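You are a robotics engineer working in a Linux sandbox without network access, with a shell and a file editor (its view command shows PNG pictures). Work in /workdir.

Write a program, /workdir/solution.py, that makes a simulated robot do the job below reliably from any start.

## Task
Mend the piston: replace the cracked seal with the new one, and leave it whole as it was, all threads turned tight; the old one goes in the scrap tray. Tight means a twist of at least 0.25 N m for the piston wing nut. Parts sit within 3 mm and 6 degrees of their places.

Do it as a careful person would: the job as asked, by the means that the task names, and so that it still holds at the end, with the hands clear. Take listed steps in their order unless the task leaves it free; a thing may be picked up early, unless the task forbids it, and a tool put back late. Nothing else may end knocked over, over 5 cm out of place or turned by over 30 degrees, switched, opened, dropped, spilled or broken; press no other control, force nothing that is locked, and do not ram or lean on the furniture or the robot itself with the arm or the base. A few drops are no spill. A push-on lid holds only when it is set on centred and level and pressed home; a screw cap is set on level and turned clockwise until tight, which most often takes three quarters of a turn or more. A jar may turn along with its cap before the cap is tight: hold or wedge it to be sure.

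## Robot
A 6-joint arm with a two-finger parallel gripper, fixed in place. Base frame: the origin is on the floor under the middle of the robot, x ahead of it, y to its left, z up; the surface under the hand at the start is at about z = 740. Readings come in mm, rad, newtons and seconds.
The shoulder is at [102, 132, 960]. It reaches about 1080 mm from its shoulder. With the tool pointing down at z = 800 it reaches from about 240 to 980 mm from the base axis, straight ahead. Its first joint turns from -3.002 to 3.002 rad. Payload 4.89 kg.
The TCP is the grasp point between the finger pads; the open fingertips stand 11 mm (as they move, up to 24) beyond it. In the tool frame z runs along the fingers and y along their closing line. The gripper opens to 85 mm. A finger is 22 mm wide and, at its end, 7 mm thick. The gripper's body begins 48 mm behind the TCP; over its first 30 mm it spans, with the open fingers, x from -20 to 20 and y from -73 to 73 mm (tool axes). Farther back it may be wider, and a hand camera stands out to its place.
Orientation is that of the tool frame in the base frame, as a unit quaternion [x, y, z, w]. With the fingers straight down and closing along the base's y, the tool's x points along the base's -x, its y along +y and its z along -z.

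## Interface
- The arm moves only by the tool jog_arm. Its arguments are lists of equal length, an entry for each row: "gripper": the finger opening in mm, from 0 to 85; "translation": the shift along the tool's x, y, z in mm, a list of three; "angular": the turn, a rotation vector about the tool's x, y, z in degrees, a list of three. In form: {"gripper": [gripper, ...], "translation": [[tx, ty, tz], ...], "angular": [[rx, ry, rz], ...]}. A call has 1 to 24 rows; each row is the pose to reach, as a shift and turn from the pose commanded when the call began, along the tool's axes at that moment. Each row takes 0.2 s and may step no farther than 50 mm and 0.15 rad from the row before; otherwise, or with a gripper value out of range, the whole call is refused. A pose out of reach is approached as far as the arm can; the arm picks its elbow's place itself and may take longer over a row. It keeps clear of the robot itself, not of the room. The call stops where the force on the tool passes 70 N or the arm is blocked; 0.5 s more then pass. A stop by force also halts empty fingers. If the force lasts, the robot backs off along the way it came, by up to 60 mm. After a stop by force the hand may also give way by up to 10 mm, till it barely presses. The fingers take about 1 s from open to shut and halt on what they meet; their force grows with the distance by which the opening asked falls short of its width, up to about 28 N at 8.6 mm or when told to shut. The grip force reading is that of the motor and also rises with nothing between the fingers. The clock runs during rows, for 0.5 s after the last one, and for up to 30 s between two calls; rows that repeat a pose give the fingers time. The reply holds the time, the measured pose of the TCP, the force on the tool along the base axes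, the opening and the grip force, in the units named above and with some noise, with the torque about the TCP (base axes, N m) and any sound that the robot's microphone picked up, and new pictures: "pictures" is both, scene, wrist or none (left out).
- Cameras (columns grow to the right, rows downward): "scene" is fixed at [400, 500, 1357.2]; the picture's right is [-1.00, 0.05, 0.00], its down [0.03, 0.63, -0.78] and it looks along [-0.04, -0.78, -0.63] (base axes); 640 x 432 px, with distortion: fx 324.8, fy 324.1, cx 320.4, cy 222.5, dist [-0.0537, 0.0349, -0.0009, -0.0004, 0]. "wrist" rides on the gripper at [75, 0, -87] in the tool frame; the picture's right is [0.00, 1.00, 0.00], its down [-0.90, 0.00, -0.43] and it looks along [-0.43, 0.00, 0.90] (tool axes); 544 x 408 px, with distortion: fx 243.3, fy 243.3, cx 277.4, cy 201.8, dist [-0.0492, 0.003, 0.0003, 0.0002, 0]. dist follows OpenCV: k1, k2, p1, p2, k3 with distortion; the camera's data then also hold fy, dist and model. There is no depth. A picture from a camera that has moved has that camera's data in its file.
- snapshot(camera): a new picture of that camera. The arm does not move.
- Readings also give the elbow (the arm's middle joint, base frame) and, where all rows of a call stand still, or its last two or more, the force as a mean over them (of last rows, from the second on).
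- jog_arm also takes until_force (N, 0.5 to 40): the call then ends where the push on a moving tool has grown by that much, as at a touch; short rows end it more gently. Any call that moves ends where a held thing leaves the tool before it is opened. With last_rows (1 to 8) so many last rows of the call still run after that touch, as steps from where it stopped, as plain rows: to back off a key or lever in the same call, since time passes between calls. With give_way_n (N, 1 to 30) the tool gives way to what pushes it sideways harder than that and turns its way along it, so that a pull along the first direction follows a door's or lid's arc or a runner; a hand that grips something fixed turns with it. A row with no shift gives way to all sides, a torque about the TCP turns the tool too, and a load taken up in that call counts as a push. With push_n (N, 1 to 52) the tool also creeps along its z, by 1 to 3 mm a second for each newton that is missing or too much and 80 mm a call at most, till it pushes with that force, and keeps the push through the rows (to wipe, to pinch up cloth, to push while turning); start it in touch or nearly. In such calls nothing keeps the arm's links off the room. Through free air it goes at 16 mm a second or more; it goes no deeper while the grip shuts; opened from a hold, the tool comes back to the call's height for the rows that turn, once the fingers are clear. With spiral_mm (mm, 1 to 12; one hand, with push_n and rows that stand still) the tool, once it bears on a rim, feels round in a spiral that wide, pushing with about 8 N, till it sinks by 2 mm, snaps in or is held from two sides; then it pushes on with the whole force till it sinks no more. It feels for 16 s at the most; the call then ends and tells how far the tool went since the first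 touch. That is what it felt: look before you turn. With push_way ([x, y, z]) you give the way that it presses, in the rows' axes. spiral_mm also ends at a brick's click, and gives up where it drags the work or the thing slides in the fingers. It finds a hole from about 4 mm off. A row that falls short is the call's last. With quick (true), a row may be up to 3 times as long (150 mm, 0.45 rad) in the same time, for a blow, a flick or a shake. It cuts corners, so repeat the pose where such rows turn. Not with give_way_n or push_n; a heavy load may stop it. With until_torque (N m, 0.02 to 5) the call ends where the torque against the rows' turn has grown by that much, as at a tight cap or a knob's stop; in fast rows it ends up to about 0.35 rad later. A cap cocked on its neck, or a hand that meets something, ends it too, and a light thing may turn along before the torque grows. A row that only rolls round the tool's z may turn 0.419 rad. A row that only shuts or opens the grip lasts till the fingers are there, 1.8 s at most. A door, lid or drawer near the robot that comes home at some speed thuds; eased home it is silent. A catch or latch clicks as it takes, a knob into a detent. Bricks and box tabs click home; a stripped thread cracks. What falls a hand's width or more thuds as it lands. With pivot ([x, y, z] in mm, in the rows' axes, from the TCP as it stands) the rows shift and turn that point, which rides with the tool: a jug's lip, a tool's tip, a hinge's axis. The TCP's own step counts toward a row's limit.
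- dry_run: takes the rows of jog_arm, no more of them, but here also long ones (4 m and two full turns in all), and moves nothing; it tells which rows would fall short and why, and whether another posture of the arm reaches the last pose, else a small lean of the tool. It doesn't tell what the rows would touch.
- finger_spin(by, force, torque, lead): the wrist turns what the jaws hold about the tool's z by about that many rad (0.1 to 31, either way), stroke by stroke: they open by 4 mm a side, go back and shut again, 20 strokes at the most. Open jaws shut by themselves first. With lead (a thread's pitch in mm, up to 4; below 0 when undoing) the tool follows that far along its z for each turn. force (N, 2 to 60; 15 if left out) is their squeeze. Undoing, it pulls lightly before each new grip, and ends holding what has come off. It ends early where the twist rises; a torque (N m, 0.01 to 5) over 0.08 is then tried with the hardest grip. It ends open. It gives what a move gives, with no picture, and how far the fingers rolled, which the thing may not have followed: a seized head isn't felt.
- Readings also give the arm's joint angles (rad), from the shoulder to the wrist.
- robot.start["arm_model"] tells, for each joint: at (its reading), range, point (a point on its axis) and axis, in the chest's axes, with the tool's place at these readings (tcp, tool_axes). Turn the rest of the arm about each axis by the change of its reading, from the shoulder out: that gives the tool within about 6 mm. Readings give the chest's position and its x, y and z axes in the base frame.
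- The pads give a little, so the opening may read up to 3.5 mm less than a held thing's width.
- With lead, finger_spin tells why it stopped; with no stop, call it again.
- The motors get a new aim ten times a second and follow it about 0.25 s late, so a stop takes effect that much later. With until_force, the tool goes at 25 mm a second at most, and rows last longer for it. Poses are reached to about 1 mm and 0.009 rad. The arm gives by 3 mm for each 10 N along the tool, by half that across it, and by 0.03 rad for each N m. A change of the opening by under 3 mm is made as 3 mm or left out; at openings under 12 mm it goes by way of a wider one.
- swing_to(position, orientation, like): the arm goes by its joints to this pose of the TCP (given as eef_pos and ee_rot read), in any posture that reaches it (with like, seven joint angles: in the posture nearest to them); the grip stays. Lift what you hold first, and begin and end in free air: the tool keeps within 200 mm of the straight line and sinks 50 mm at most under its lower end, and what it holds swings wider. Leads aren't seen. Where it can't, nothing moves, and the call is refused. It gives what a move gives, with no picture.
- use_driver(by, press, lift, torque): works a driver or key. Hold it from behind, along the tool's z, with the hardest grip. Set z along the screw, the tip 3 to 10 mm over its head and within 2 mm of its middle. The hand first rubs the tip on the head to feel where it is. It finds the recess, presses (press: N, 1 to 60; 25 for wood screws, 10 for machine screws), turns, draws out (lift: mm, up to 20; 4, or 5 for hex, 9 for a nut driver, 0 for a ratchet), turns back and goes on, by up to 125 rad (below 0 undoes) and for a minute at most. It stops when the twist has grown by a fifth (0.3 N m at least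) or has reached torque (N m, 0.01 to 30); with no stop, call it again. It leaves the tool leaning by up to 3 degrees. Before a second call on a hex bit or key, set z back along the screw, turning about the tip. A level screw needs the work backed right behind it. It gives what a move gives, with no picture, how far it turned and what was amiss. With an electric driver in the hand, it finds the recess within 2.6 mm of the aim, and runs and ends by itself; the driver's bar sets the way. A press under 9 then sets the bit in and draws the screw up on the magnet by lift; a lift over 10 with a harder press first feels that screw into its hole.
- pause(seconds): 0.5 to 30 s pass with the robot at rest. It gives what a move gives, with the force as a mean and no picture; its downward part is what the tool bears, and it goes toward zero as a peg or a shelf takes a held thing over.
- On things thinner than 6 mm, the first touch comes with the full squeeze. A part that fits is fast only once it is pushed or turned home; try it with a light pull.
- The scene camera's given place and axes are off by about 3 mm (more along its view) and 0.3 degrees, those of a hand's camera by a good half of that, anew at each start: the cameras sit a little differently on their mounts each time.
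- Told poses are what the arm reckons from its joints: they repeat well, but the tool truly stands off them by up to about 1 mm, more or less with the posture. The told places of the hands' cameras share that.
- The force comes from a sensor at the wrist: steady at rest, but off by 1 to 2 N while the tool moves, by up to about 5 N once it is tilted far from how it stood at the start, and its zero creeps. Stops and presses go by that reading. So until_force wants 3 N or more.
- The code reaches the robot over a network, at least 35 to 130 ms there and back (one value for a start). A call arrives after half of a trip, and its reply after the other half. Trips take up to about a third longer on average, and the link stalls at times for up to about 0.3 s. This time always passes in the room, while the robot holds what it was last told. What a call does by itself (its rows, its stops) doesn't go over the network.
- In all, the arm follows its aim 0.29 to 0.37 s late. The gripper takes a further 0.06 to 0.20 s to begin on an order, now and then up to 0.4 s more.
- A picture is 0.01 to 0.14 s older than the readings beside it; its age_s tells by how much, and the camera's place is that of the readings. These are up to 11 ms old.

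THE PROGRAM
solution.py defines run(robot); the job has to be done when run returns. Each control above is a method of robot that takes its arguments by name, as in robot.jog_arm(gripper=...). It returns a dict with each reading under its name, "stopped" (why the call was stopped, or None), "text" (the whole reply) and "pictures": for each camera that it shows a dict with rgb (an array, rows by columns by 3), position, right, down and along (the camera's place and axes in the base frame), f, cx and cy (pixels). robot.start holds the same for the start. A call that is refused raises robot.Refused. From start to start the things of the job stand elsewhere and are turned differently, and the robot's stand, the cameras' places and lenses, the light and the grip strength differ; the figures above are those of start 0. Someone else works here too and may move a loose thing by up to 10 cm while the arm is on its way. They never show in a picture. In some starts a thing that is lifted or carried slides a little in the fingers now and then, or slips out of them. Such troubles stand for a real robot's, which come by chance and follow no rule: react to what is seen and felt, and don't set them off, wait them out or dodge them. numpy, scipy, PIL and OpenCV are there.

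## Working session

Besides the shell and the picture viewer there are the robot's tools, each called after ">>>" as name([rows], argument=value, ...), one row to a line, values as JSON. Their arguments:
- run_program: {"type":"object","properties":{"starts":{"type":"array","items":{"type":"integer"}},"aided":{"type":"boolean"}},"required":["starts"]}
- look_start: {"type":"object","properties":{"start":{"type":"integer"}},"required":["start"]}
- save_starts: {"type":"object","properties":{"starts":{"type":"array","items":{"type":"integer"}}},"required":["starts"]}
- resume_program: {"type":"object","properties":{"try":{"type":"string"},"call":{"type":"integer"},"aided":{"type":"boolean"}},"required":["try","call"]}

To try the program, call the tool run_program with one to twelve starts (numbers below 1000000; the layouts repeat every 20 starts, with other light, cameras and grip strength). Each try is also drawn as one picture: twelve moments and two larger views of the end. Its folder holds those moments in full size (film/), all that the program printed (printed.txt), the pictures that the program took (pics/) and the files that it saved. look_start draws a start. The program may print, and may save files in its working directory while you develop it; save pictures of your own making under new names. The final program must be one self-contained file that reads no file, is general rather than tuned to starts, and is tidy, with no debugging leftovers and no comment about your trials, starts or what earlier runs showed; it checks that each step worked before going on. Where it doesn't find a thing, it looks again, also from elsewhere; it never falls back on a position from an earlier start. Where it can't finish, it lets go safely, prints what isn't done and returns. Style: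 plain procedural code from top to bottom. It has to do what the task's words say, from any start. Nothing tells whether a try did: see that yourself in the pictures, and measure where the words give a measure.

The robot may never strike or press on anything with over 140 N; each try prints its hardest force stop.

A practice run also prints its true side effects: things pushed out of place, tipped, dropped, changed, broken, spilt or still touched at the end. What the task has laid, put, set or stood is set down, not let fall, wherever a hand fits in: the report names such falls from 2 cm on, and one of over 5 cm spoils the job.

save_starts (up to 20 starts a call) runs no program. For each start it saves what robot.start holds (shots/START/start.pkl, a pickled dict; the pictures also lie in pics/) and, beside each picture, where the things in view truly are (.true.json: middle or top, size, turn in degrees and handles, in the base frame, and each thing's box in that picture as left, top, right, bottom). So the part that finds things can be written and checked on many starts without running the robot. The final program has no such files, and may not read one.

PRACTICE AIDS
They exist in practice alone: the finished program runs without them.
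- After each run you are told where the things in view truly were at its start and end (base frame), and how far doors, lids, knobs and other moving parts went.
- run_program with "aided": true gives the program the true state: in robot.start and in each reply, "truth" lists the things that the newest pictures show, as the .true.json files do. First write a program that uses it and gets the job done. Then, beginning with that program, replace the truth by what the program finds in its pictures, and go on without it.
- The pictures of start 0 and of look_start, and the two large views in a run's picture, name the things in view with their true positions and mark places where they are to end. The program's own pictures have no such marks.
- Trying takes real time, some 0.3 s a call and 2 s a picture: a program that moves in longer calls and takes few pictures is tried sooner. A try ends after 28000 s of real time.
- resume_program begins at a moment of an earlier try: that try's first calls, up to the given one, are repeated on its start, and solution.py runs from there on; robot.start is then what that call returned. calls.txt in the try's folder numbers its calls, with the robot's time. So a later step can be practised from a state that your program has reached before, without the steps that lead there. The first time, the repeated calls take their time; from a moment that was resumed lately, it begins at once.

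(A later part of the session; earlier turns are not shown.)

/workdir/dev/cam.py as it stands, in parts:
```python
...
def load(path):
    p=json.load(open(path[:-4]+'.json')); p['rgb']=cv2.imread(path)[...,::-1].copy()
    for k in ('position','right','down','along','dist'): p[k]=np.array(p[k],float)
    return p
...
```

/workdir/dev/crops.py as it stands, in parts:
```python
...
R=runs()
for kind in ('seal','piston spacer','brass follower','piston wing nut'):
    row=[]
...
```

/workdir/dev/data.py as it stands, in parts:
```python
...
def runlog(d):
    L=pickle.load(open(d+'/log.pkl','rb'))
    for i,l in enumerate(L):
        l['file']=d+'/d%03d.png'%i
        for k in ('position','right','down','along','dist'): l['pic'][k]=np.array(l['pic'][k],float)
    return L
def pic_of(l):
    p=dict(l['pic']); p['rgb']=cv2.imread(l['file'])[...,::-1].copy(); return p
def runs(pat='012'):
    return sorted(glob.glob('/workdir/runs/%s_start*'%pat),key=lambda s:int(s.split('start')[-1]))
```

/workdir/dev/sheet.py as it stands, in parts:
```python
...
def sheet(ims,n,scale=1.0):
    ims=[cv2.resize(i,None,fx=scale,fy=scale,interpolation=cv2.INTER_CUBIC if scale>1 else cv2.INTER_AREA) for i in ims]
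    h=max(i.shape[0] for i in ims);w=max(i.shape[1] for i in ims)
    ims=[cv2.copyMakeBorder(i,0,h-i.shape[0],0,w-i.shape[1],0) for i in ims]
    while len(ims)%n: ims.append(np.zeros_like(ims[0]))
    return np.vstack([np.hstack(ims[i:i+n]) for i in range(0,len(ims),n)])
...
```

View /workdir/v.png

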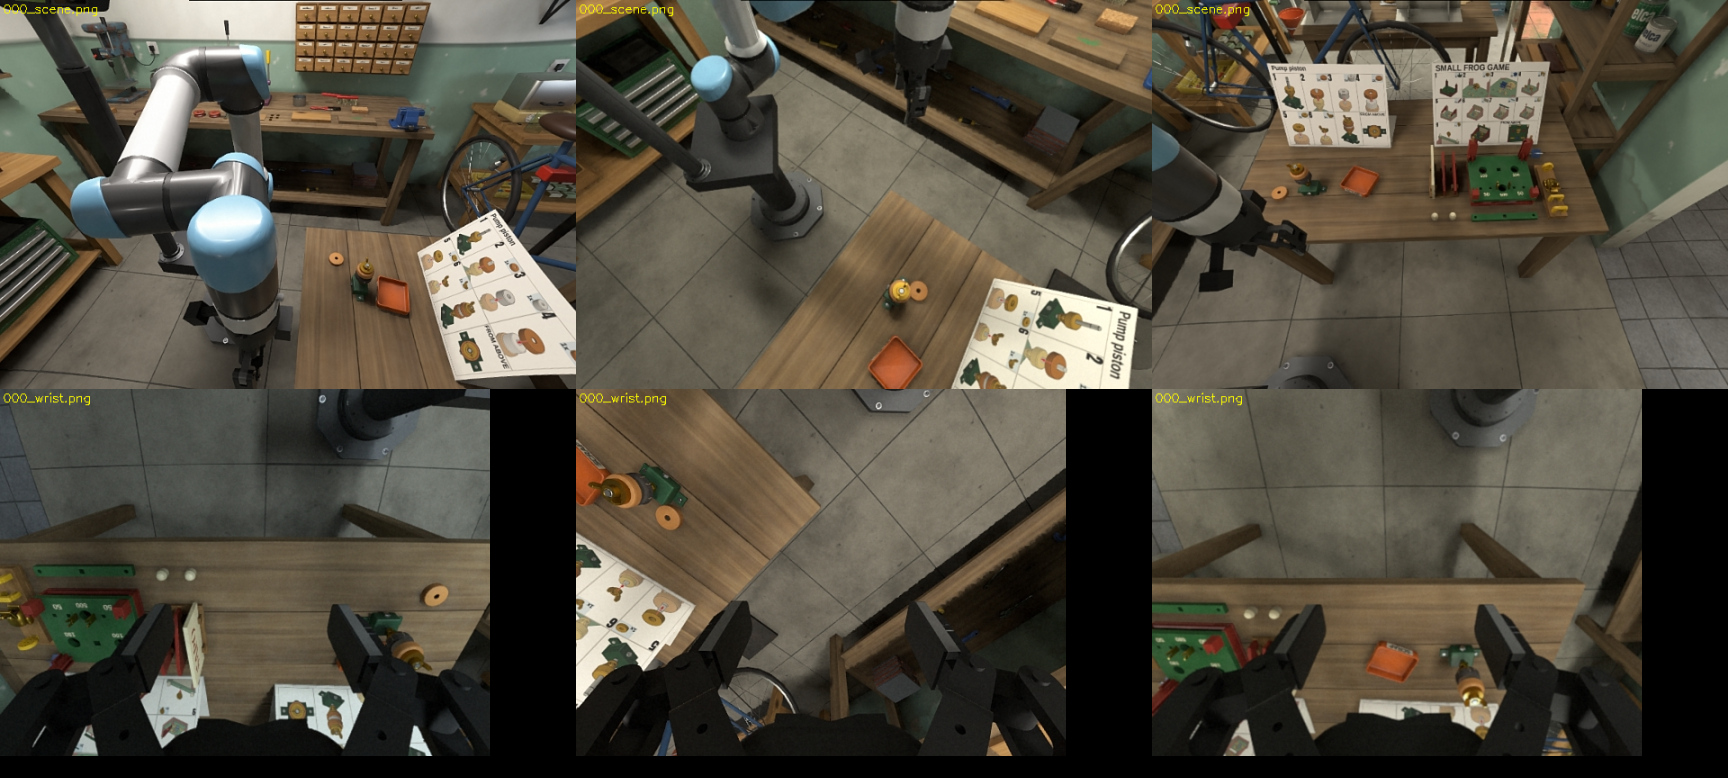

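>>> save_starts(starts=[20,21,22,23,24,25,26,27,28,29,30,31,32,33,34,35,36,37,38,39])

```text
shots/20: start.pkl, pics/000_scene.true.json, pics/000_wrist.true.json
shots/21: start.pkl, pics/000_scene.true.json, pics/000_wrist.true.json
shots/22: start.pkl, pics/000_scene.true.json, pics/000_wrist.true.json
shots/23: start.pkl, pics/000_scene.true.json, pics/000_wrist.true.json
shots/24: start.pkl, pics/000_scene.true.json, pics/000_wrist.true.json
shots/25: start.pkl, pics/000_scene.true.json, pics/000_wrist.true.json
shots/26: start.pkl, pics/000_scene.true.json, pics/000_wrist.true.json
shots/27: start.pkl, pics/000_scene.true.json, pics/000_wrist.true.json
shots/28: start.pkl, pics/000_scene.true.json, pics/000_wrist.true.json
shots/29: start.pkl, pics/000_scene.true.json, pics/000_wrist.true.json
shots/30: start.pkl, pics/000_scene.true.json, pics/000_wrist.true.json
shots/31: start.pkl, pics/000_scene.true.json, pics/000_wrist.true.json
shots/32: start.pkl, pics/000_scene.true.json, pics/000_wrist.true.json
shots/33: start.pkl, pics/000_scene.true.json, pics/000_wrist.true.json
shots/34: start.pkl, pics/000_scene.true.json, pics/000_wrist.true.json
shots/35: start.pkl, pics/000_scene.true.json, pics/000_wrist.true.json
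shots/36: start.pkl, pics/000_scene.true.json, pics/000_wrist.true.json
shots/37: start.pkl, pics/000_scene.true.json, pics/000_wrist.true.json
shots/38: start.pkl, pics/000_scene.true.json, pics/000_wrist.true.json
shots/39: start.pkl, pics/000_scene.true.json, pics/000_wrist.true.json
```

```bash
cd /workdir; cat > dev/see.py <<'E'
import itertools
from types import SimpleNamespace
import cv2
import numpy as np
from scipy.optimize import least_squares
from scipy.spatial.transform import Rotation

USUAL_WOOD = np.array([0.22, 0.31, 4.55])
# Ranges of log(R/G), log(G/B) and log(G), counted from those of the table's wood.
COLOURS = {
    'wood': [(-0.07, 0.07), (-0.08, 0.14), (-1.6, 0.45)],
    'tan': [(0.03, 0.28), (0.13, 0.42), (-0.9, 1.0)],
    'brass': [(-0.3, 0.17), (0.36, 3.0), (-2.0, 2.0)],
    'steel': [(-0.4, -0.12), (-0.5, -0.16), (-0.5, 2.0)],
    'black': [(-0.3, -0.04), (-0.4, -0.1), (-2.2, -0.2)],
    'orange': [(0.28, 2.0), (-0.2, 1.2), (-2.0, 1.0)],
    'green': [(-2.0, -0.32), (-0.3, 0.6), (-2.0, 0.5)],
    'white': [(-0.4, -0.08), (-0.5, 0.3), (0.55, 2.0)]}


def tip_length(w):
    return float(np.interp(w, [0, 24, 42, 56, 70, 85], [24, 23.6, 21.9, 19.4, 15.8, 10.7]))


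def make_view(picture, hand=None):
    logs = np.log(cv2.GaussianBlur(np.asarray(picture['rgb'], np.float32), (0, 0), 0.7) + 4)
    tones = np.dstack([logs[..., 0] - logs[..., 1], logs[..., 1] - logs[..., 2], logs[..., 1]])
    return SimpleNamespace(
        tones=tones, hand=hand, position=np.array(picture['position'], float),
        axes=np.array([picture['right'], picture['down'], picture['along']], float).T,
        focal=np.array([picture['f'], picture.get('fy', picture['f'])]),
        centre=np.array([picture['cx'], picture['cy']]), dist=picture.get('dist', [0] * 5))


def project(view, points):
    q = (points - view.position) @ view.axes
    x, y = np.moveaxis(np.clip(q[..., :2] / np.maximum(q[..., 2:], 1), -1.6, 1.6), -1, 0)
    k1, k2, p1, p2, k3 = view.dist
    r = x * x + y * y
    gain = 1 + r * (k1 + r * (k2 + r * k3))
    bent = [x * gain + 2 * p1 * x * y + p2 * (r + 2 * x * x), y * gain + p1 * (r + 2 * y * y) + 2 * p2 * x * y]
    return np.stack(bent, -1) * view.focal + view.centre


def sample(image, pixels):
    return cv2.remap(image, pixels.astype(np.float32), None, cv2.INTER_LINEAR, borderMode=cv2.BORDER_REPLICATE)


def in_sight(view, points):
    """Which points lie in the picture and not behind the hand or what it holds."""
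    pixels = project(view, points)
    seen = ((pixels > 2) & (pixels < np.array(view.tones.shape[1::-1]) - 3)).all(-1)
    if view.hand is None:
        return seen
    pos, axes, width, holding = view.hand
    eye, rays = (view.position - pos) @ axes, (points - view.position) @ axes
    rays = rays / np.maximum(-rays[..., :1], 1e-3)
    front, back = eye + rays * (eye[0] - (30 if holding else 12)), eye + rays * (eye[0] + 12)
    between = (abs(back[..., 1]) < width / 2 - 1) & (front[..., 2] > -35) & (not holding)
    return seen & ((front[..., 2] > tip_length(width) + 4) | between)


def colour_map(tones, name):
    low, high = np.float32(COLOURS[name]).T
    inside = np.minimum(tones - low, high - tones) / np.float32([0.06, 0.08, 0.2])
    return np.clip(inside.min(-1) + 0.5, 0, 1)


def make_grid(centre, half, cell):
    steps = np.arange(-half, half + cell / 2, cell)
    return np.stack(np.meshgrid(centre[0] + steps, centre[1] + steps, indexing='ij'), -1)


def at_height(xy, z):
    return np.concatenate([xy, np.full(np.shape(xy)[:-1] + (1,), z)], -1)


def plan(view, grid, z):
    """The picture laid onto the level plane at z, and where that is in sight."""
    points = at_height(grid, z)
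    return sample(view.tones, project(view, points)), in_sight(view, points).astype(np.float32)


def ring_mean(image, cell, inner, outer):
    radius = np.linalg.norm(make_grid((0, 0), cell * np.ceil(outer / cell), cell), axis=-1)
    kernel = ((radius >= inner) & (radius <= outer)).astype(np.float32)
    return cv2.filter2D(image, -1, kernel / kernel.sum())


def peaks(score, grid, apart, count):
    score, found = score.copy(), []
    for _ in range(count):
        best = np.unravel_index(score.argmax(), score.shape)
        found.append((float(score[best]), grid[best]))
        score[np.linalg.norm(grid - grid[best], axis=-1) < apart] = -9
    return found


def piston_candidates(views, table):
    cell = 4.0
    grid = make_grid((0, 0), 1000, cell)
    total = 0
    for view in views:
        def share(colours, height, inner, outer):
            tones, seen = plan(view, grid, table + height)
            member = np.max([colour_map(tones - USUAL_WOOD, name) for name in colours], 0)
            return ring_mean(member * seen, cell, inner, outer)
        stand = np.minimum(share(['green'], 20, 0, 30) / 0.4, 1)
        top = share(['brass', 'tan'], 116, 0, 24) * np.minimum(share(['brass'], 126, 0, 18) / 0.4, 1)
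        clutter = share(['green', 'white', 'brass'], 0, 60, 90) + share(['green', 'white'], 116, 36, 50) / 2
        total = total + stand * top * np.clip(1 - 1.5 * clutter, 0, 1)
    reach = np.linalg.norm(grid, axis=-1)
    return peaks(total * ((reach > 300) & (reach < 980)), grid, 60, 4)
E
cat > dev/t_coarse.py <<'E'
import sys,pickle,json,glob,time; sys.path.insert(0,'dev')
from see import *
for s in sorted(int(d.split('/')[1]) for d in glob.glob('shots/*')):
    st=pickle.load(open('shots/%d/start.pkl'%s,'rb'))
    T=json.load(open('shots/%d/pics/000_scene.true.json'%s))
    T=T['things'] if isinstance(T,dict) else T
    xy=np.array([t for t in T if t['name']=='piston wing nut'][0]['centre'][:2])
    hand=(np.array(st['eef_pos']),Rotation.from_quat(st['ee_rot']).as_matrix(),st['width'],False)
    t0=time.time()
    c=piston_candidates([make_view(st['pictures']['scene']),make_view(st['pictures']['wrist'],hand)],740)
    print(s,[(round(v,2),int(np.linalg.norm(p-xy))) for v,p in c[:3]],round(time.time()-t0,1))
E
head -c 400 shots/3/pics/000_scene.true.json; echo; python3 dev/t_coarse.py
```

```text
{"time_s": 0.0, "things": [{"name": "seal", "centre": [524.0, -94.0, 747.0], "size": [56.0, 55.0, 14.0], "yaw": -144.0, "tilt": 0, "foot_top_z": [740.0, 754.0], "box": [365, 280, 382, 296]}, {"name": "piston spacer", "centre": [600.0, -200.0, 841.0], "size": [46.0, 43.0, 24.0], "yaw": -90.0, "tilt": 0, "foot_top_z": [829.0, 853.0]}, {"name": "seal", "centre": [600.0, -200.0, 850.0], "size": [56.0,
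0 [(0.87, 655), (0.76, 596), (0.64, 638)] 1.0
1 [(0.95, 6), (0.4, 649), (0.01, 260)] 0.9
2 [(0.26, 25), (0.0, 58), (0.0, 451)] 0.9
3 [(0.67, 12), (0.09, 1272), (0.08, 1488)] 0.9
4 [(0.71, 4), (0.59, 669), (0.27, 1525)] 1.0
5 [(0.8, 675), (0.78, 8), (0.04, 618)] 0.9
6 [(0.62, 10), (0.01, 83), (0.0, 453)] 0.9
7 [(0.75, 7), (0.09, 247), (0.01, 61)] 0.9
8 [(0.22, 36), (0.0, 132), (0.0, 387)] 0.9
9 [(0.23, 18), (0.06, 695), (0.01, 1015)] 0.9
10 [(1.0, 10), (0.03, 229), (0.0, 67)] 0.9
11 [(0.73, 11), (0.15, 1252), (0.12, 1064)] 0.9
12 [(1.14, 10), (0.01, 186), (0.0, 69)] 0.9
13 [(0.56, 8), (0.26, 1199), (0.04, 641)] 0.9
14 [(0.58, 8), (0.0, 87), (0.0, 717)] 0.9
15 [(0.61, 16), (0.01, 936), (0.0, 713)] 0.9
16 [(0.4, 2), (0.0, 585), (0.0, 66)] 0.9
17 [(1.02, 0), (0.42, 1452), (0.15, 1434)] 0.9
18 [(0.94, 4), (0.8, 659), (0.18, 719)] 1.0
19 [(1.15, 10), (0.21, 569), (0.04, 1069)] 0.9
20 [(1.17, 2), (0.05, 625), (0.03, 615)] 0.9
21 [(0.31, 11), (0.0, 65), (0.0, 639)] 0.9
22 [(0.75, 598), (0.71, 10), (0.07, 50)] 0.9
23 [(0.77, 4), (0.07, 280), (0.04, 1390)] 0.9
24 [(0.4, 8), (0.0, 75), (0.0, 596)] 0.9
25 [(1.22, 8), (0.0, 57), (0.0, 238)] 0.9
26 [(0.93, 619), (0.87, 765), (0.43, 636)] 1.0
27 [(0.82, 707), (0.75, 6), (0.51, 1389)] 1.0
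28 [(0.59, 5), (0.01, 59), (0.01, 590)] 1.0
29 [(0.29, 14), (0.2, 1520), (0.06, 1568)] 1.0
30 [(0.65, 2), (0.01, 74), (0.01, 237)] 1.0
31 [(1.01, 5), (0.01, 1417), (0.01, 57)] 1.0
32 [(0.9, 10), (0.0, 56), (0.0, 72)] 1.0
33 [(0.05, 8), (0.02, 630), (0.0, 70)] 1.0
34 [(1.15, 8), (0.0, 55), (0.0, 65)] 1.0
35 [(0.88, 4), (0.0, 70), (0.0, 592)] 1.0
36 [(0.41, 7), (0.01, 62), (0.0, 1241)] 0.9
37 [(0.43, 17), (0.0, 68), (0.0, 764)] 0.9
38 [(0.49, 8), (0.14, 1437), (0.12, 1365)] 1.0
39 [(0.45, 6), (0.13, 1065), (0.05, 1455)] 0.9
```

```bash
cd /workdir; cat > dev/t_coarse2.py <<'E'
import sys,pickle,json,glob,time; sys.path.insert(0,'dev')
from see import *; from sheet import sheet
ims=[]
for s in (0,26,33,8,2,9,29,21,27,22):
    st=pickle.load(open('shots/%d/start.pkl'%s,'rb'))
    T=json.load(open('shots/%d/pics/000_scene.true.json'%s))['things']
    xy=np.array([t for t in T if t['name']=='piston wing nut'][0]['centre'][:2])
    v=make_view(st['pictures']['scene']); u,w=project(v,np.array([*xy,810.])).round().astype(int)
    rgb=st['pictures']['scene']['rgb']; sl=np.s_[max(0,w-40):w+40,max(0,u-40):u+40]
    ims.append(cv2.resize(rgb[sl][...,::-1],(320,320),interpolation=cv2.INTER_CUBIC))
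    g=make_grid(xy,120,4); t,_=plan(v,g,740); print(s,np.median(t.reshape(-1,3),0).round(2),v.position.round())
    m=np.dstack([colour_map(v.tones-USUAL_WOOD,n) for n in('tan','green','brass')])
    ims.append(cv2.resize((m[sl]*255).astype(np.uint8),(320,320),interpolation=cv2.INTER_NEAREST))
cv2.imwrite('v.png',sheet(ims,4,0.8))
E
python3 dev/t_coarse2.py
```

```text
0 [0.31 0.42 4.15] [ 400.  500. 1357.]
26 [0.23 0.35 4.43] [ 400.  650. 1357.]
33 [0.28 0.37 4.61] [ 400.  500. 1517.]
8 [0.26 0.3  4.53] [  50. -500. 1357.]
2 [0.25 0.33 4.45] [ 400. -500. 1357.]
9 [0.28 0.42 4.46] [  50. -500. 1517.]
29 [0.28 0.46 4.65] [  50. -500. 1357.]
21 [0.22 0.29 4.25] [ 220. -650. 1357.]
27 [0.27 0.33 4.45] [ 220.  500. 1517.]
22 [0.2  0.31 4.41] [ 220.  650. 1357.]
```

View /workdir/v.png

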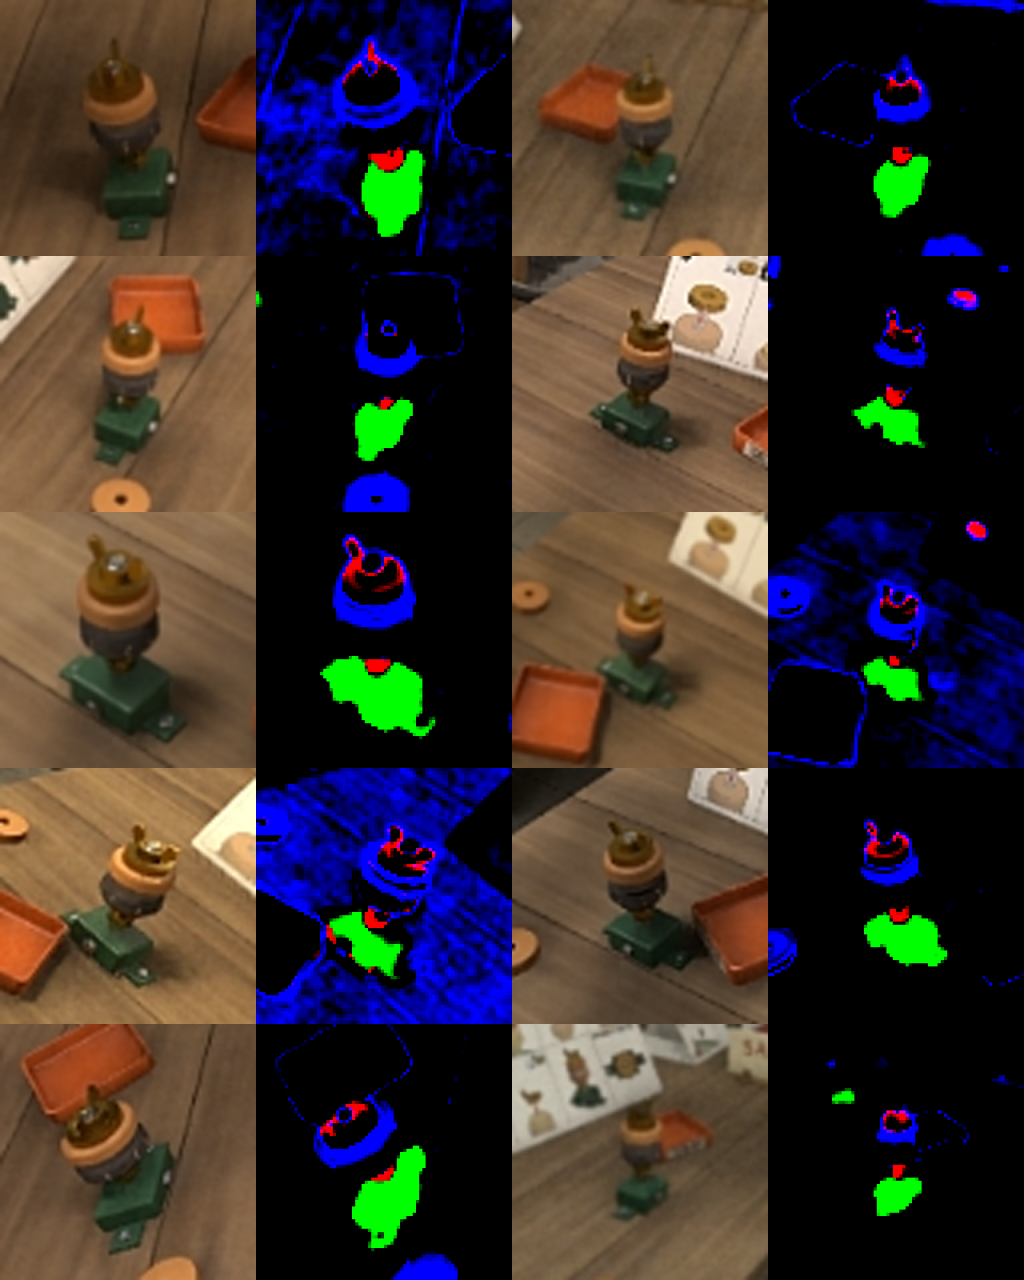

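```bash
cd /workdir; python3 - <<'E'
s=open('dev/see.py').read()
s=s.replace("'brass': [(-0.3, 0.17), (0.36, 3.0), (-2.0, 2.0)],","'brass': [(-0.3, 0.36), (0.38, 3.0), (-2.0, 2.0)],\n    'any wood': [(-0.16, 0.15), (-0.16, 0.2), (-1.6, 0.6)],")
a=s.index("        stand = np.minimum"); b=s.index("    reach =")
s=s[:a]+'''        stand = np.minimum(share(['green'], 20, 0, 30) / 0.4, 1) * np.clip(1 - 5 * share(['green'], 20, 60, 100), 0, 1)
        top = share(['brass', 'tan'], 116, 0, 24) * np.minimum(share(['brass'], 126, 0, 18) / 0.5, 1)
        total = total + stand * top * share(['any wood'], 0, 50, 100) ** 2
'''+s[b:]
open('dev/see.py','w').write(s)
E
python3 dev/t_coarse.py | paste - -
```

```text
0 [(1.07, 4), (0.34, 585), (0.16, 644)] 0.9	1 [(1.23, 6), (0.01, 641), (0.0, 258)] 0.9
2 [(0.95, 10), (0.0, 58), (0.0, 66)] 0.9	3 [(0.55, 14), (0.0, 271), (0.0, 326)] 0.9
4 [(1.45, 6), (0.05, 674), (0.01, 1127)] 0.9	5 [(1.1, 12), (0.24, 644), (0.04, 706)] 0.8
6 [(0.71, 10), (0.0, 83), (0.0, 355)] 0.9	7 [(0.9, 14), (0.07, 246), (0.0, 75)] 0.9
8 [(0.77, 20), (0.0, 132), (0.0, 429)] 0.9	9 [(0.54, 10), (0.03, 270), (0.01, 695)] 0.9
10 [(1.05, 7), (0.04, 236), (0.0, 67)] 0.9	11 [(0.8, 8), (0.01, 1040), (0.0, 72)] 0.9
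12 [(1.46, 18), (0.01, 189), (0.0, 48)] 0.9	13 [(0.82, 4), (0.01, 630), (0.0, 1200)] 0.9
14 [(0.7, 10), (0.0, 50), (0.0, 84)] 0.9	15 [(0.67, 12), (0.0, 956), (0.0, 713)] 0.9
16 [(0.85, 16), (0.0, 47), (0.0, 586)] 0.9	17 [(1.22, 12), (0.0, 1263), (0.0, 50)] 0.8
18 [(1.03, 4), (0.09, 664), (0.01, 724)] 0.9	19 [(1.44, 6), (0.03, 564), (0.01, 1065)] 0.9
20 [(0.5, 2), (0.0, 143), (0.0, 905)] 0.9	21 [(0.53, 11), (0.0, 65), (0.0, 68)] 0.9
22 [(1.5, 10), (0.4, 590), (0.0, 70)] 0.9	23 [(0.9, 12), (0.07, 280), (0.0, 1232)] 0.9
24 [(0.85, 12), (0.0, 73), (0.0, 55)] 0.9	25 [(1.06, 16), (0.0, 53), (0.0, 235)] 0.9
26 [(0.82, 10), (0.3, 590), (0.15, 758)] 0.9	27 [(1.35, 4), (0.14, 657), (0.09, 716)] 0.9
28 [(1.55, 12), (0.05, 48), (0.0, 603)] 0.9	29 [(0.5, 12), (0.13, 49), (0.03, 270)] 0.9
30 [(1.01, 6), (0.0, 70), (0.0, 239)] 0.9	31 [(1.29, 5), (0.0, 72), (0.0, 56)] 0.9
32 [(1.39, 14), (0.0, 50), (0.0, 72)] 0.9	33 [(0.76, 4), (0.01, 630), (0.0, 229)] 0.9
34 [(1.31, 12), (0.0, 51), (0.0, 237)] 0.9	35 [(1.2, 4), (0.0, 68), (0.0, 290)] 0.9
36 [(1.31, 10), (0.0, 62), (0.0, 70)] 0.9	37 [(0.85, 16), (0.0, 52), (0.0, 70)] 0.9
38 [(0.49, 5), (0.02, 1454), (0.0, 61)] 0.9	39 [(0.78, 6), (0.01, 559), (0.0, 1061)] 0.9
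```

```bash
cd /workdir; python3 - <<'E'
s=open('dev/see.py').read()
s=s.replace("""    logs = np.log(cv2.GaussianBlur(np.asarray(picture['rgb'], np.float32), (0, 0), 0.7) + 4)
""","""    rgb = cv2.GaussianBlur(np.asarray(picture['rgb'], np.float32), (0, 0), 0.7)
    logs = np.log(rgb + 4)
""").replace("tones=tones, hand=hand,","rgb=rgb, tones=tones, hand=hand,")
s=s.replace("from scipy.optimize import least_squares","from scipy.optimize import least_squares, minimize")
s+='''

def circle(radius, z, count=40):
    """Points on a level circle round the z axis, each with a second one a step along it."""
    turn = np.linspace(0, 2 * np.pi, count, endpoint=False) + np.array([[0], [0.02]])
    return np.stack([radius * np.cos(turn), radius * np.sin(turn), np.full_like(turn, z)], -1)


def edge_strength(view, outline, gap):
    """How much the colour changes across each point of an outline."""
    pixels, ahead = project(view, outline)
    across = (ahead - pixels)[..., ::-1] * [1, -1]
    across *= gap / np.maximum(np.linalg.norm(across, axis=-1, keepdims=True), 1e-9)
    shape = (-1, pixels.shape[-2], 2)
    one, other = (sample(view.rgb, (pixels + side * across).reshape(shape)) for side in (1, -1))
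    light = (one + other).mean(-1, keepdims=True) / 2 + 12
    change = (one - other) / light
    tint = change - change.mean(-1, keepdims=True) * (one + other + 24) / (2 * light)
    return np.sqrt(change.mean(-1) ** 2 + 4 * (tint ** 2).sum(-1)).reshape(pixels.shape[:-1])
'''
open('dev/see.py','w').write(s)
E
cat > dev/t_radii.py <<'E'
import sys; sys.path.insert(0,'dev')
from see import *; from data import *; from sheet import sheet
G={'seal':([(27,14),(6.4,14)],14),'piston spacer':([(21,24),(6.5,24)],24),'brass follower':([(21,10),(6.5,10)],10),'piston wing nut':([(12,11),(6.2,11)],11)}
ims=[]
for kind,(rings,h) in G.items():
    acc=[];zs=[]
    for d in runs():
        for l in runlog(d):
            if l['tag'] not in('near '+kind,'around '+kind): continue
            v=make_view(pic_of(l)); t=min([t for t in l['truth'] if t['name']==kind],key=lambda t:np.linalg.norm(t['centre']-l['pos']))
            if abs(l['axes'][2,2])<0.99: continue
            o=np.concatenate([circle(r,z) for r,z in rings],1); p=np.array([*t['centre'][:2],740.])
            g=at_height(make_grid(p,5,0.5),740.).reshape(-1,3)
            sc=np.sqrt(edge_strength(v,o[:,None]+g[None,:,None],1.2)).mean(-1); p=g[sc.argmax()]
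            f=lambda q:-np.sqrt(edge_strength(v,o+[*q,740],1.0)).mean()
            q=minimize(f,p[:2],method='Nelder-Mead',options=dict(initial_simplex=p[:2]+[[0,0],[.5,0],[0,.5]],xatol=.02)).x
            e=v.position[:2]-q; e/=np.linalg.norm(e); Rz=np.array([[e[0],e[1],0],[-e[1],e[0],0],[0,0,1]])
            rs=np.arange(3,31,0.2)
            # unwrapped: rows angle, columns radius at top height
            O=np.stack([circle(r,h,72)@Rz+[*q,740] for r in rs],1)
            acc.append((l['tag'][:4],edge_strength(v,O,0.6)))
    for tg in('near','arou'):
        A=np.mean([np.sqrt(a) for t,a in acc if t==tg],0)
        pr=A[:,12:60].mean(1); pk=[round(rs[i],1) for i in range(1,len(rs)-1) if pr[i]>pr[i-1] and pr[i]>pr[i+1] and pr[i]>np.median(pr)*1.2]; print(kind,tg,pk)
        ims.append(cv2.resize(np.clip(A*350,0,255).astype(np.uint8),(288,420),interpolation=cv2.INTER_NEAREST)[...,None].repeat(3,2))
cv2.imwrite('v.png',sheet(ims,4))
E
python3 dev/t_radii.py
```

```text
seal near [np.float64(6.0), np.float64(26.8)]
seal arou [np.float64(6.2), np.float64(26.6)]
piston spacer near [np.float64(6.0), np.float64(21.6)]
piston spacer arou [np.float64(6.0), np.float64(21.4)]
brass follower near [np.float64(4.2), np.float64(6.0), np.float64(21.4)]
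brass follower arou [np.float64(6.2), np.float64(21.6)]
piston wing nut near [np.float64(6.0), np.float64(12.2)]
piston wing nut arou [np.float64(6.2), np.float64(12.4)]
```

View /workdir/v.png

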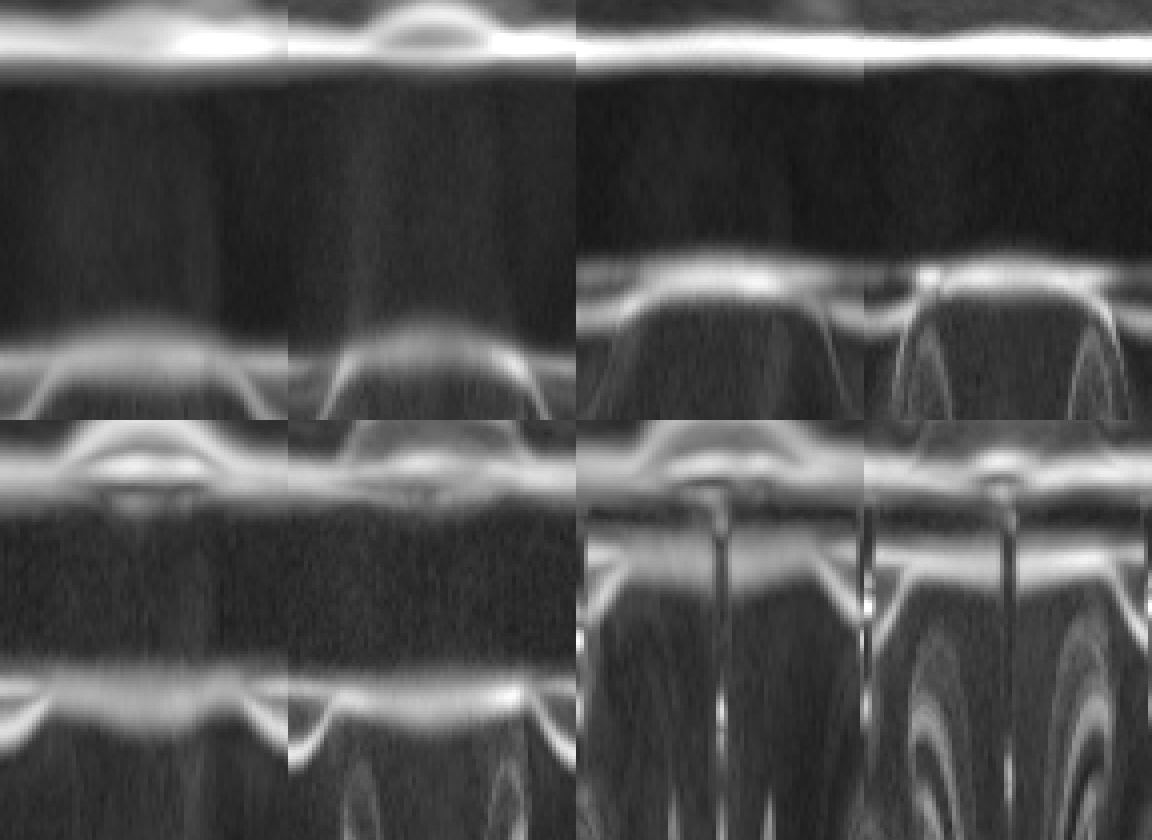

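```bash
cd /workdir; python3 - <<'E'
s=open('dev/see.py').read()
s=s.replace("rgb=rgb, tones=tones, hand=hand,","rgb=rgb, light=cv2.GaussianBlur(rgb, (0, 0), 5) + 12, tones=tones, hand=hand,")
a=s.index("def edge_strength")
s=s[:a]+'''def line(start, end, count):
    """Points on a straight edge, in the same form."""
    points = np.linspace(start, end, count)
    return np.stack([points, points + 0.02 * np.subtract(end, start)])


def edge_strength(view, outline, gap):
    """How much brightness and tint change across each point of an outline."""
    pixels, ahead = project(view, outline).reshape(2, -1, outline.shape[-2], 2)
    across = (ahead - pixels)[..., ::-1] * [1, -1]
    across *= gap / np.maximum(np.linalg.norm(across, axis=-1, keepdims=True), 1e-9)
    change = (sample(view.rgb, pixels + across) - sample(view.rgb, pixels - across)) / sample(view.light, pixels)
    return np.sqrt(change.mean(-1) ** 2 + 12 * change.var(-1))


def fit_outline(view, outline, origin, axes, **freedom):
    """Lay an outline onto the picture's edges. Each freedom (x, y, z in mm; rx, ry, rz in rad) is a range and a step."""
    index = [['x', 'y', 'z', 'rx', 'ry', 'rz'].index(name) for name in freedom]

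    def poses(values):
        full = np.zeros((len(values), 6))
        full[:, index] = values
        return origin + full[:, :3] @ axes.T, axes @ Rotation.from_rotvec(full[:, 3:]).as_matrix()

    def quality(values, gap):
        places, turns = poses(values)
        return np.sqrt(edge_strength(view, outline[:, None] @ turns.transpose(0, 2, 1) + places[:, None], gap)).mean(-1)

    steps = np.array([step for _, step in freedom.values()])
    trials = np.array(list(itertools.product(*[np.arange(-span, span + step / 2, step) for span, step in freedom.values()])))
    rough = np.concatenate([quality(part, 1.6) for part in np.array_split(trials, len(trials) // 2000 + 1)])
    results = [minimize(lambda values: -quality([values], 1.0)[0], first, method='Nelder-Mead', options=dict(
        initial_simplex=np.vstack([first, first + np.diag(steps / 2)]), xatol=0.01, fatol=1e-4))
        for first in trials[np.argsort(-rough)[:3]]]
    best = min(results, key=lambda result: result.fun)
    places, turns = poses([best.x])
    return SimpleNamespace(place=places[0], axes=turns[0], quality=-best.fun, **dict(zip(freedom, best.x)))


def calibrate(views, places):
    """The point that the views agree on, and by how much the camera stands off its told place (tool x, y)."""
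    def misses(values):
        rows = []
        for view, place in zip(views, places):
            miss = place + view.hand[1][:, :2] @ values[3:] - values[:3]
            ray = (place - view.position) / np.linalg.norm(place - view.position)
            rows.append(miss - 0.9 * (miss @ ray) * ray)
        return np.concatenate(rows)
    result = least_squares(misses, [*np.mean(places, 0), 0, 0], loss='soft_l1', f_scale=0.3)
    return result.x[:3], np.append(result.x[3:], 0), abs(result.fun).max()
'''
open('dev/see.py','w').write(s)
E
cat > dev/t_calib.py <<'E'
import sys,time; sys.path.insert(0,'dev')
from see import *; from data import *; from sheet import sheet
def view_of(l,off=(0,0,0),holding=False):
    v=make_view(pic_of(l),(l['pos'],l['axes'],l['width'],holding)); v.position=v.position+l['axes']@np.array(off); return v
def draw(v,o,f,half=60,scale=3):
    uv=project(v,o[0]@f.axes.T+f.place); c=uv.mean(0).round().astype(int); c=np.clip(c,half,np.array([544,408])-half)
    im=cv2.resize(np.clip(v.rgb[c[1]-half:c[1]+half,c[0]-half:c[0]+half,::-1],0,255).astype(np.uint8),None,fx=scale,fy=scale,interpolation=cv2.INTER_CUBIC)
    for p in (uv-c+half+.5)*scale-.5: cv2.circle(im,tuple(p.round().astype(int)),1,(255,0,255),-1)
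    return im
STACK=np.concatenate([circle(5.2,138,24),circle(12,138,24),circle(21,127),circle(26.6,117)],1)
if __name__=='__main__':
    ims=[]; res={}
    for d in runs():
        L=runlog(d); V=[view_of(l) for l in L if l['tag']=='calib']
        xy=[t for t in L[3]['truth'] if t['name']=='piston wing nut'][0]['centre'][:2]
        t0=time.time()
        F=[fit_outline(v,STACK,np.array([*xy,740.]),np.eye(3),x=(6,1),y=(6,1),z=(6,3)) for v in V]
        P,off,miss=calibrate(V,[f.place for f in F]); res[d]=(P,off)
        print(d[-7:],(P-[*xy,740]).round(2),off.round(2),round(miss,2),[round(f.quality,2) for f in F],[round(float(f.place[2]-P[2]),1) for f in F],round(time.time()-t0,1))
        if len(ims)<12: ims+=[draw(v,STACK,f) for v,f in zip(V,F)]
    pickle.dump(res,open('dev/calib.pkl','wb'))
    cv2.imwrite('v.png',sheet(ims,4))
E
python3 dev/t_calib.py
```

```text
_start1 [0.82 0.08 2.23] [-0.23  1.03  0.  ] 0.24 [np.float64(0.59), np.float64(0.59), np.float64(0.6), np.float64(0.61)] [1.5, 1.9, 0.6, 0.4] 0.3
_start2 [-0.45 -0.   -2.85] [-1.69 -0.    0.  ] 2.36 [np.float64(0.6), np.float64(0.59), np.float64(0.59), np.float64(0.59)] [1.4, 2.5, 6.9, 1.2] 0.2
_start3 [ 0.6  -0.55  2.1 ] [-1.56 -0.63  0.  ] 0.15 [np.float64(0.61), np.float64(0.59), np.float64(0.63), np.float64(0.63)] [0.3, 1.3, 0.7, 0.5] 0.3
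_start4 [ 0.03 -0.35  0.56] [-0.51  2.05  0.  ] 0.22 [np.float64(0.6), np.float64(0.59), np.float64(0.57), np.float64(0.61)] [1.5, 1.8, 0.6, 0.2] 0.2
_start5 [-0.29 -1.19  0.97] [-0.84 -1.08  0.  ] 0.38 [np.float64(0.58), np.float64(0.58), np.float64(0.58), np.float64(0.61)] [1.4, 2.7, 0.6, 0.5] 0.2
_start6 [ 0.05 -0.17 -1.19] [ 1.73 -0.31  0.  ] 0.39 [np.float64(0.62), np.float64(0.6), np.float64(0.61), np.float64(0.61)] [2.0, 3.2, 1.1, 0.7] 0.2
_start7 [-0.25 -0.56 -0.1 ] [-1.98 -1.83  0.  ] 0.2 [np.float64(0.69), np.float64(0.65), np.float64(0.65), np.float64(0.66)] [1.2, 2.2, -0.1, 0.2] 0.3
_start8 [-0.05  0.33  0.23] [-0.7   1.58  0.  ] 2.25 [np.float64(0.59), np.float64(0.57), np.float64(0.55), np.float64(0.57)] [2.0, 2.7, 6.1, 0.8] 0.2
_start9 [-0.17  0.51 -0.04] [-1.81  0.41  0.  ] 0.16 [np.float64(0.64), np.float64(0.63), np.float64(0.64), np.float64(0.65)] [1.6, 1.3, 0.1, 0.7] 0.2
start10 [ 0.88 -0.07  1.37] [-0.52  0.47  0.  ] 0.25 [np.float64(0.62), np.float64(0.58), np.float64(0.6), np.float64(0.62)] [1.2, 1.6, 0.9, 0.2] 0.2
start11 [0.04 0.3  0.37] [-2.48 -1.6   0.  ] 0.32 [np.float64(0.67), np.float64(0.62), np.float64(0.65), np.float64(0.64)] [2.2, 2.5, 1.2, 1.2] 0.2
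start14 [-0.14  0.39  2.82] [-1.82 -0.18  0.  ] 0.24 [np.float64(0.58), np.float64(0.59), np.float64(0.59), np.float64(0.6)] [2.4, 1.9, 0.4, 0.4] 0.2
```

View /workdir/v.png

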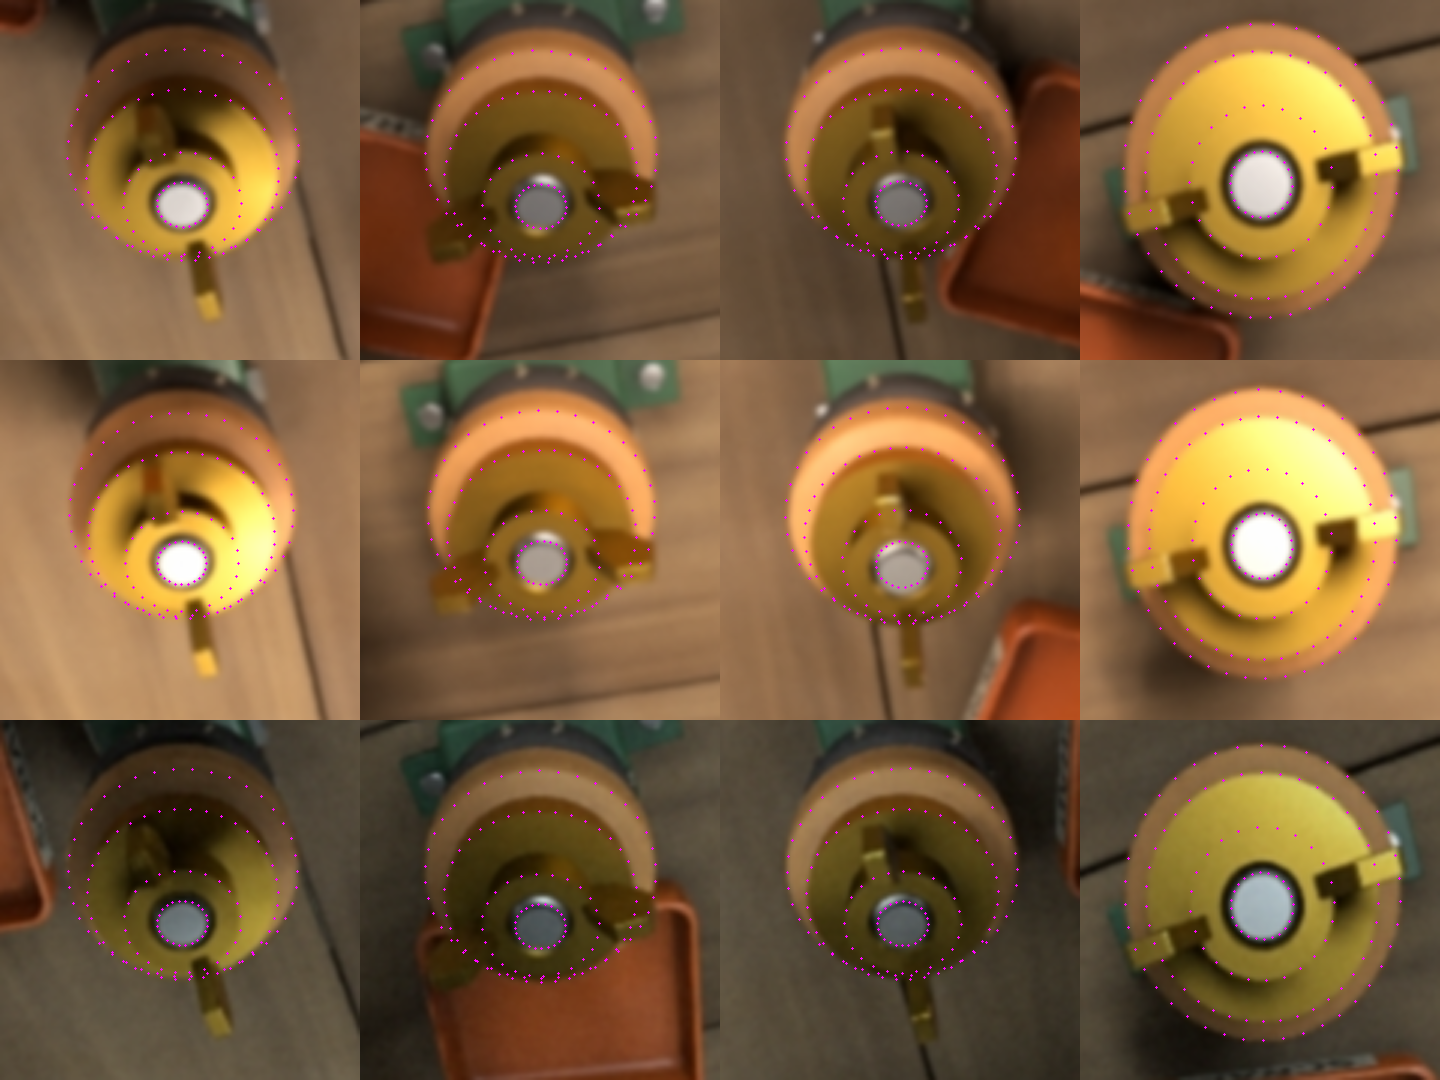

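```bash
cd /workdir; cat >> dev/see.py <<'E'


def ring_outline(rings, eye):
    """The edges (radius, height) of a round thing that can be seen from eye, in the thing's own axes."""
    outline = np.concatenate([circle(radius, z, int(16 + radius)) for radius, z in rings], 1)
    points, hidden = outline[0], False
    for radius, z in rings:
        crossing = np.linalg.norm((points + (eye - points) * (z - points[:, 2:]) / (eye[2] - points[:, 2:]))[:, :2], axis=1)
        hidden = hidden | ((points[:, 2] < z) & (crossing > 6) & (crossing < radius + 0.3))
    return outline[:, ~hidden]
E
cat > dev/t_calib2.py <<'E'
import sys,time; sys.path.insert(0,'dev')
from t_calib import *
rings=[[5.2,138],[12,138],[21,127],[21,117],[26.6,117],[28,103]]
D=[]
for d in runs():
    L=runlog(d); V=[view_of(l) for l in L if l['tag']=='calib']
    xy=[t for t in L[3]['truth'] if t['name']=='piston wing nut'][0]['centre'][:2]; D.append((d,V,np.array([*xy,740.])))
for it in range(4):
    res={}; S=[]; M=[]
    for d,V,o in D:
        F=[fit_outline(v,ring_outline(rings,v.position-o),o,np.eye(3),x=(6,1),y=(6,1),z=(6,3)) for v in V]
        P,off,miss=calibrate(V,[f.place for f in F]); res[d]=(P,off); M.append([*(P-o),*off[:2],miss,*[f.place[2]-P[2] for f in F]])
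        S+=[(v,P-v.hand[1]@off) for v in V]
    print(np.round(rings,2).tolist()); print('mean',np.mean(M,0).round(2),'\nstd ',np.std(M,0).round(2),'maxmiss',np.max(M,0)[5].round(2))
    for k in range(len(rings)):
        def f(q):
            tot=0
            for v,P in S:
                o=ring_outline(rings,v.position-P); m=(abs(np.hypot(*o[0,:,:2].T)-rings[k][0])<.01)&(abs(o[0,:,2]-rings[k][1])<.01)
                if not m.any(): continue
                o=o[:,m].copy(); o[...,:2]*=q[0]/rings[k][0]; o[...,2]=q[1]
                tot+=np.sqrt(edge_strength(v,o+P,1.0)).sum()
            return -tot
        q=minimize(f,rings[k],method='Nelder-Mead',options=dict(initial_simplex=np.array(rings[k])+[[0,0],[.3,0],[0,.6]],xatol=.03,fatol=1)).x
        if k==2: q[1]=127
        rings[k]=list(q)
E
python3 dev/t_calib2.py
```

```text
[[5.2, 138.0], [12.0, 138.0], [21.0, 127.0], [21.0, 117.0], [26.6, 117.0], [28.0, 103.0]]
mean [ 0.04 -0.23  0.72 -0.88 -0.07  0.16  1.1   0.8  -0.02  0.33] 
std  [0.48 0.46 1.54 1.09 1.11 0.07 0.31 0.59 0.35 0.44] maxmiss 0.29
[[5.44, 138.48], [12.19, 139.24], [20.93, 127.0], [20.66, 116.61], [26.88, 115.91], [27.87, 101.68]]
mean [ 0.02 -0.25  0.53 -0.87 -0.09  0.15  0.68  0.42 -0.01 -0.41] 
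std  [0.47 0.46 1.52 1.14 1.13 0.06 0.34 0.36 0.31 0.47] maxmiss 0.27
[[5.42, 138.7], [12.2, 139.46], [20.93, 127.0], [20.66, 116.8], [26.92, 116.09], [27.88, 102.03]]
mean [ 0.01 -0.25  0.35 -0.86 -0.1   0.15  0.66  0.35  0.01 -0.42] 
std  [0.47 0.46 1.52 1.14 1.14 0.06 0.37 0.43 0.32 0.41] maxmiss 0.28
[[5.42, 138.83], [12.21, 139.57], [20.92, 127.0], [20.65, 116.92], [26.91, 116.27], [27.92, 102.38]]
mean [ 0.   -0.25  0.25 -0.86 -0.09  0.16  0.66  0.37  0.11 -0.43] 
std  [0.47 0.47 1.5  1.14 1.14 0.06 0.39 0.41 0.26 0.41] maxmiss 0.3
```

```bash
cd /workdir; cat > dev/t_nut.py <<'E'
import sys,time; sys.path.insert(0,'dev')
from t_calib import *
C=pickle.load(open('dev/calib.pkl','rb'))
prof=[(10,12),(16,23),(21,23),(24,17),(22,8),(12,1)]
def wing_lines(prof):
    return np.concatenate([line((s*a[0],y,a[1]),(s*b[0],y,b[1]),8) for a,b in zip(prof,prof[1:]) for s in(1,-1) for y in(2,-2)],1)
c=[]
for d in runs():
    for l in runlog(d):
        for t in l['truth']:
            if t['name']=='piston wing nut' and t['foot_top_z'][0]<742:
                r=l['pic']['position']-t['centre']; a=np.radians(t['yaw']); side=abs(-r[0]*np.sin(a)+r[1]*np.cos(a))/np.linalg.norm(r)
                c.append((side/np.linalg.norm(r),d,l,t))
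c.sort(key=lambda q:-q[0]); ims=[]
for _,d,l,t in c[:120]:
    v=view_of(l,C[d][1]); p=np.array([*t['centre'][:2],C[d][0][2]])
    if not in_sight(v,p+np.array([[30,30,10],[-30,-30,10],[30,-30,10],[-30,30,10.]])).all(): continue
    R=Rotation.from_euler('z',t['yaw'],degrees=True).as_matrix()
    rings=[(12.1,12),(12.1,0),(6.1,12)]
    f=fit_outline(v,ring_outline(rings,(v.position-p)@R),p,R,x=(2,1),y=(2,1))
    o=np.concatenate([ring_outline(rings,(v.position-p)@R),wing_lines(prof)],1)
    ims.append(draw(v,o,f,half=50,scale=4))
    if len(ims)==8: break
cv2.imwrite('v.png',sheet(ims,4))
E
python3 dev/t_nut.py
```

```text
(no output)
```

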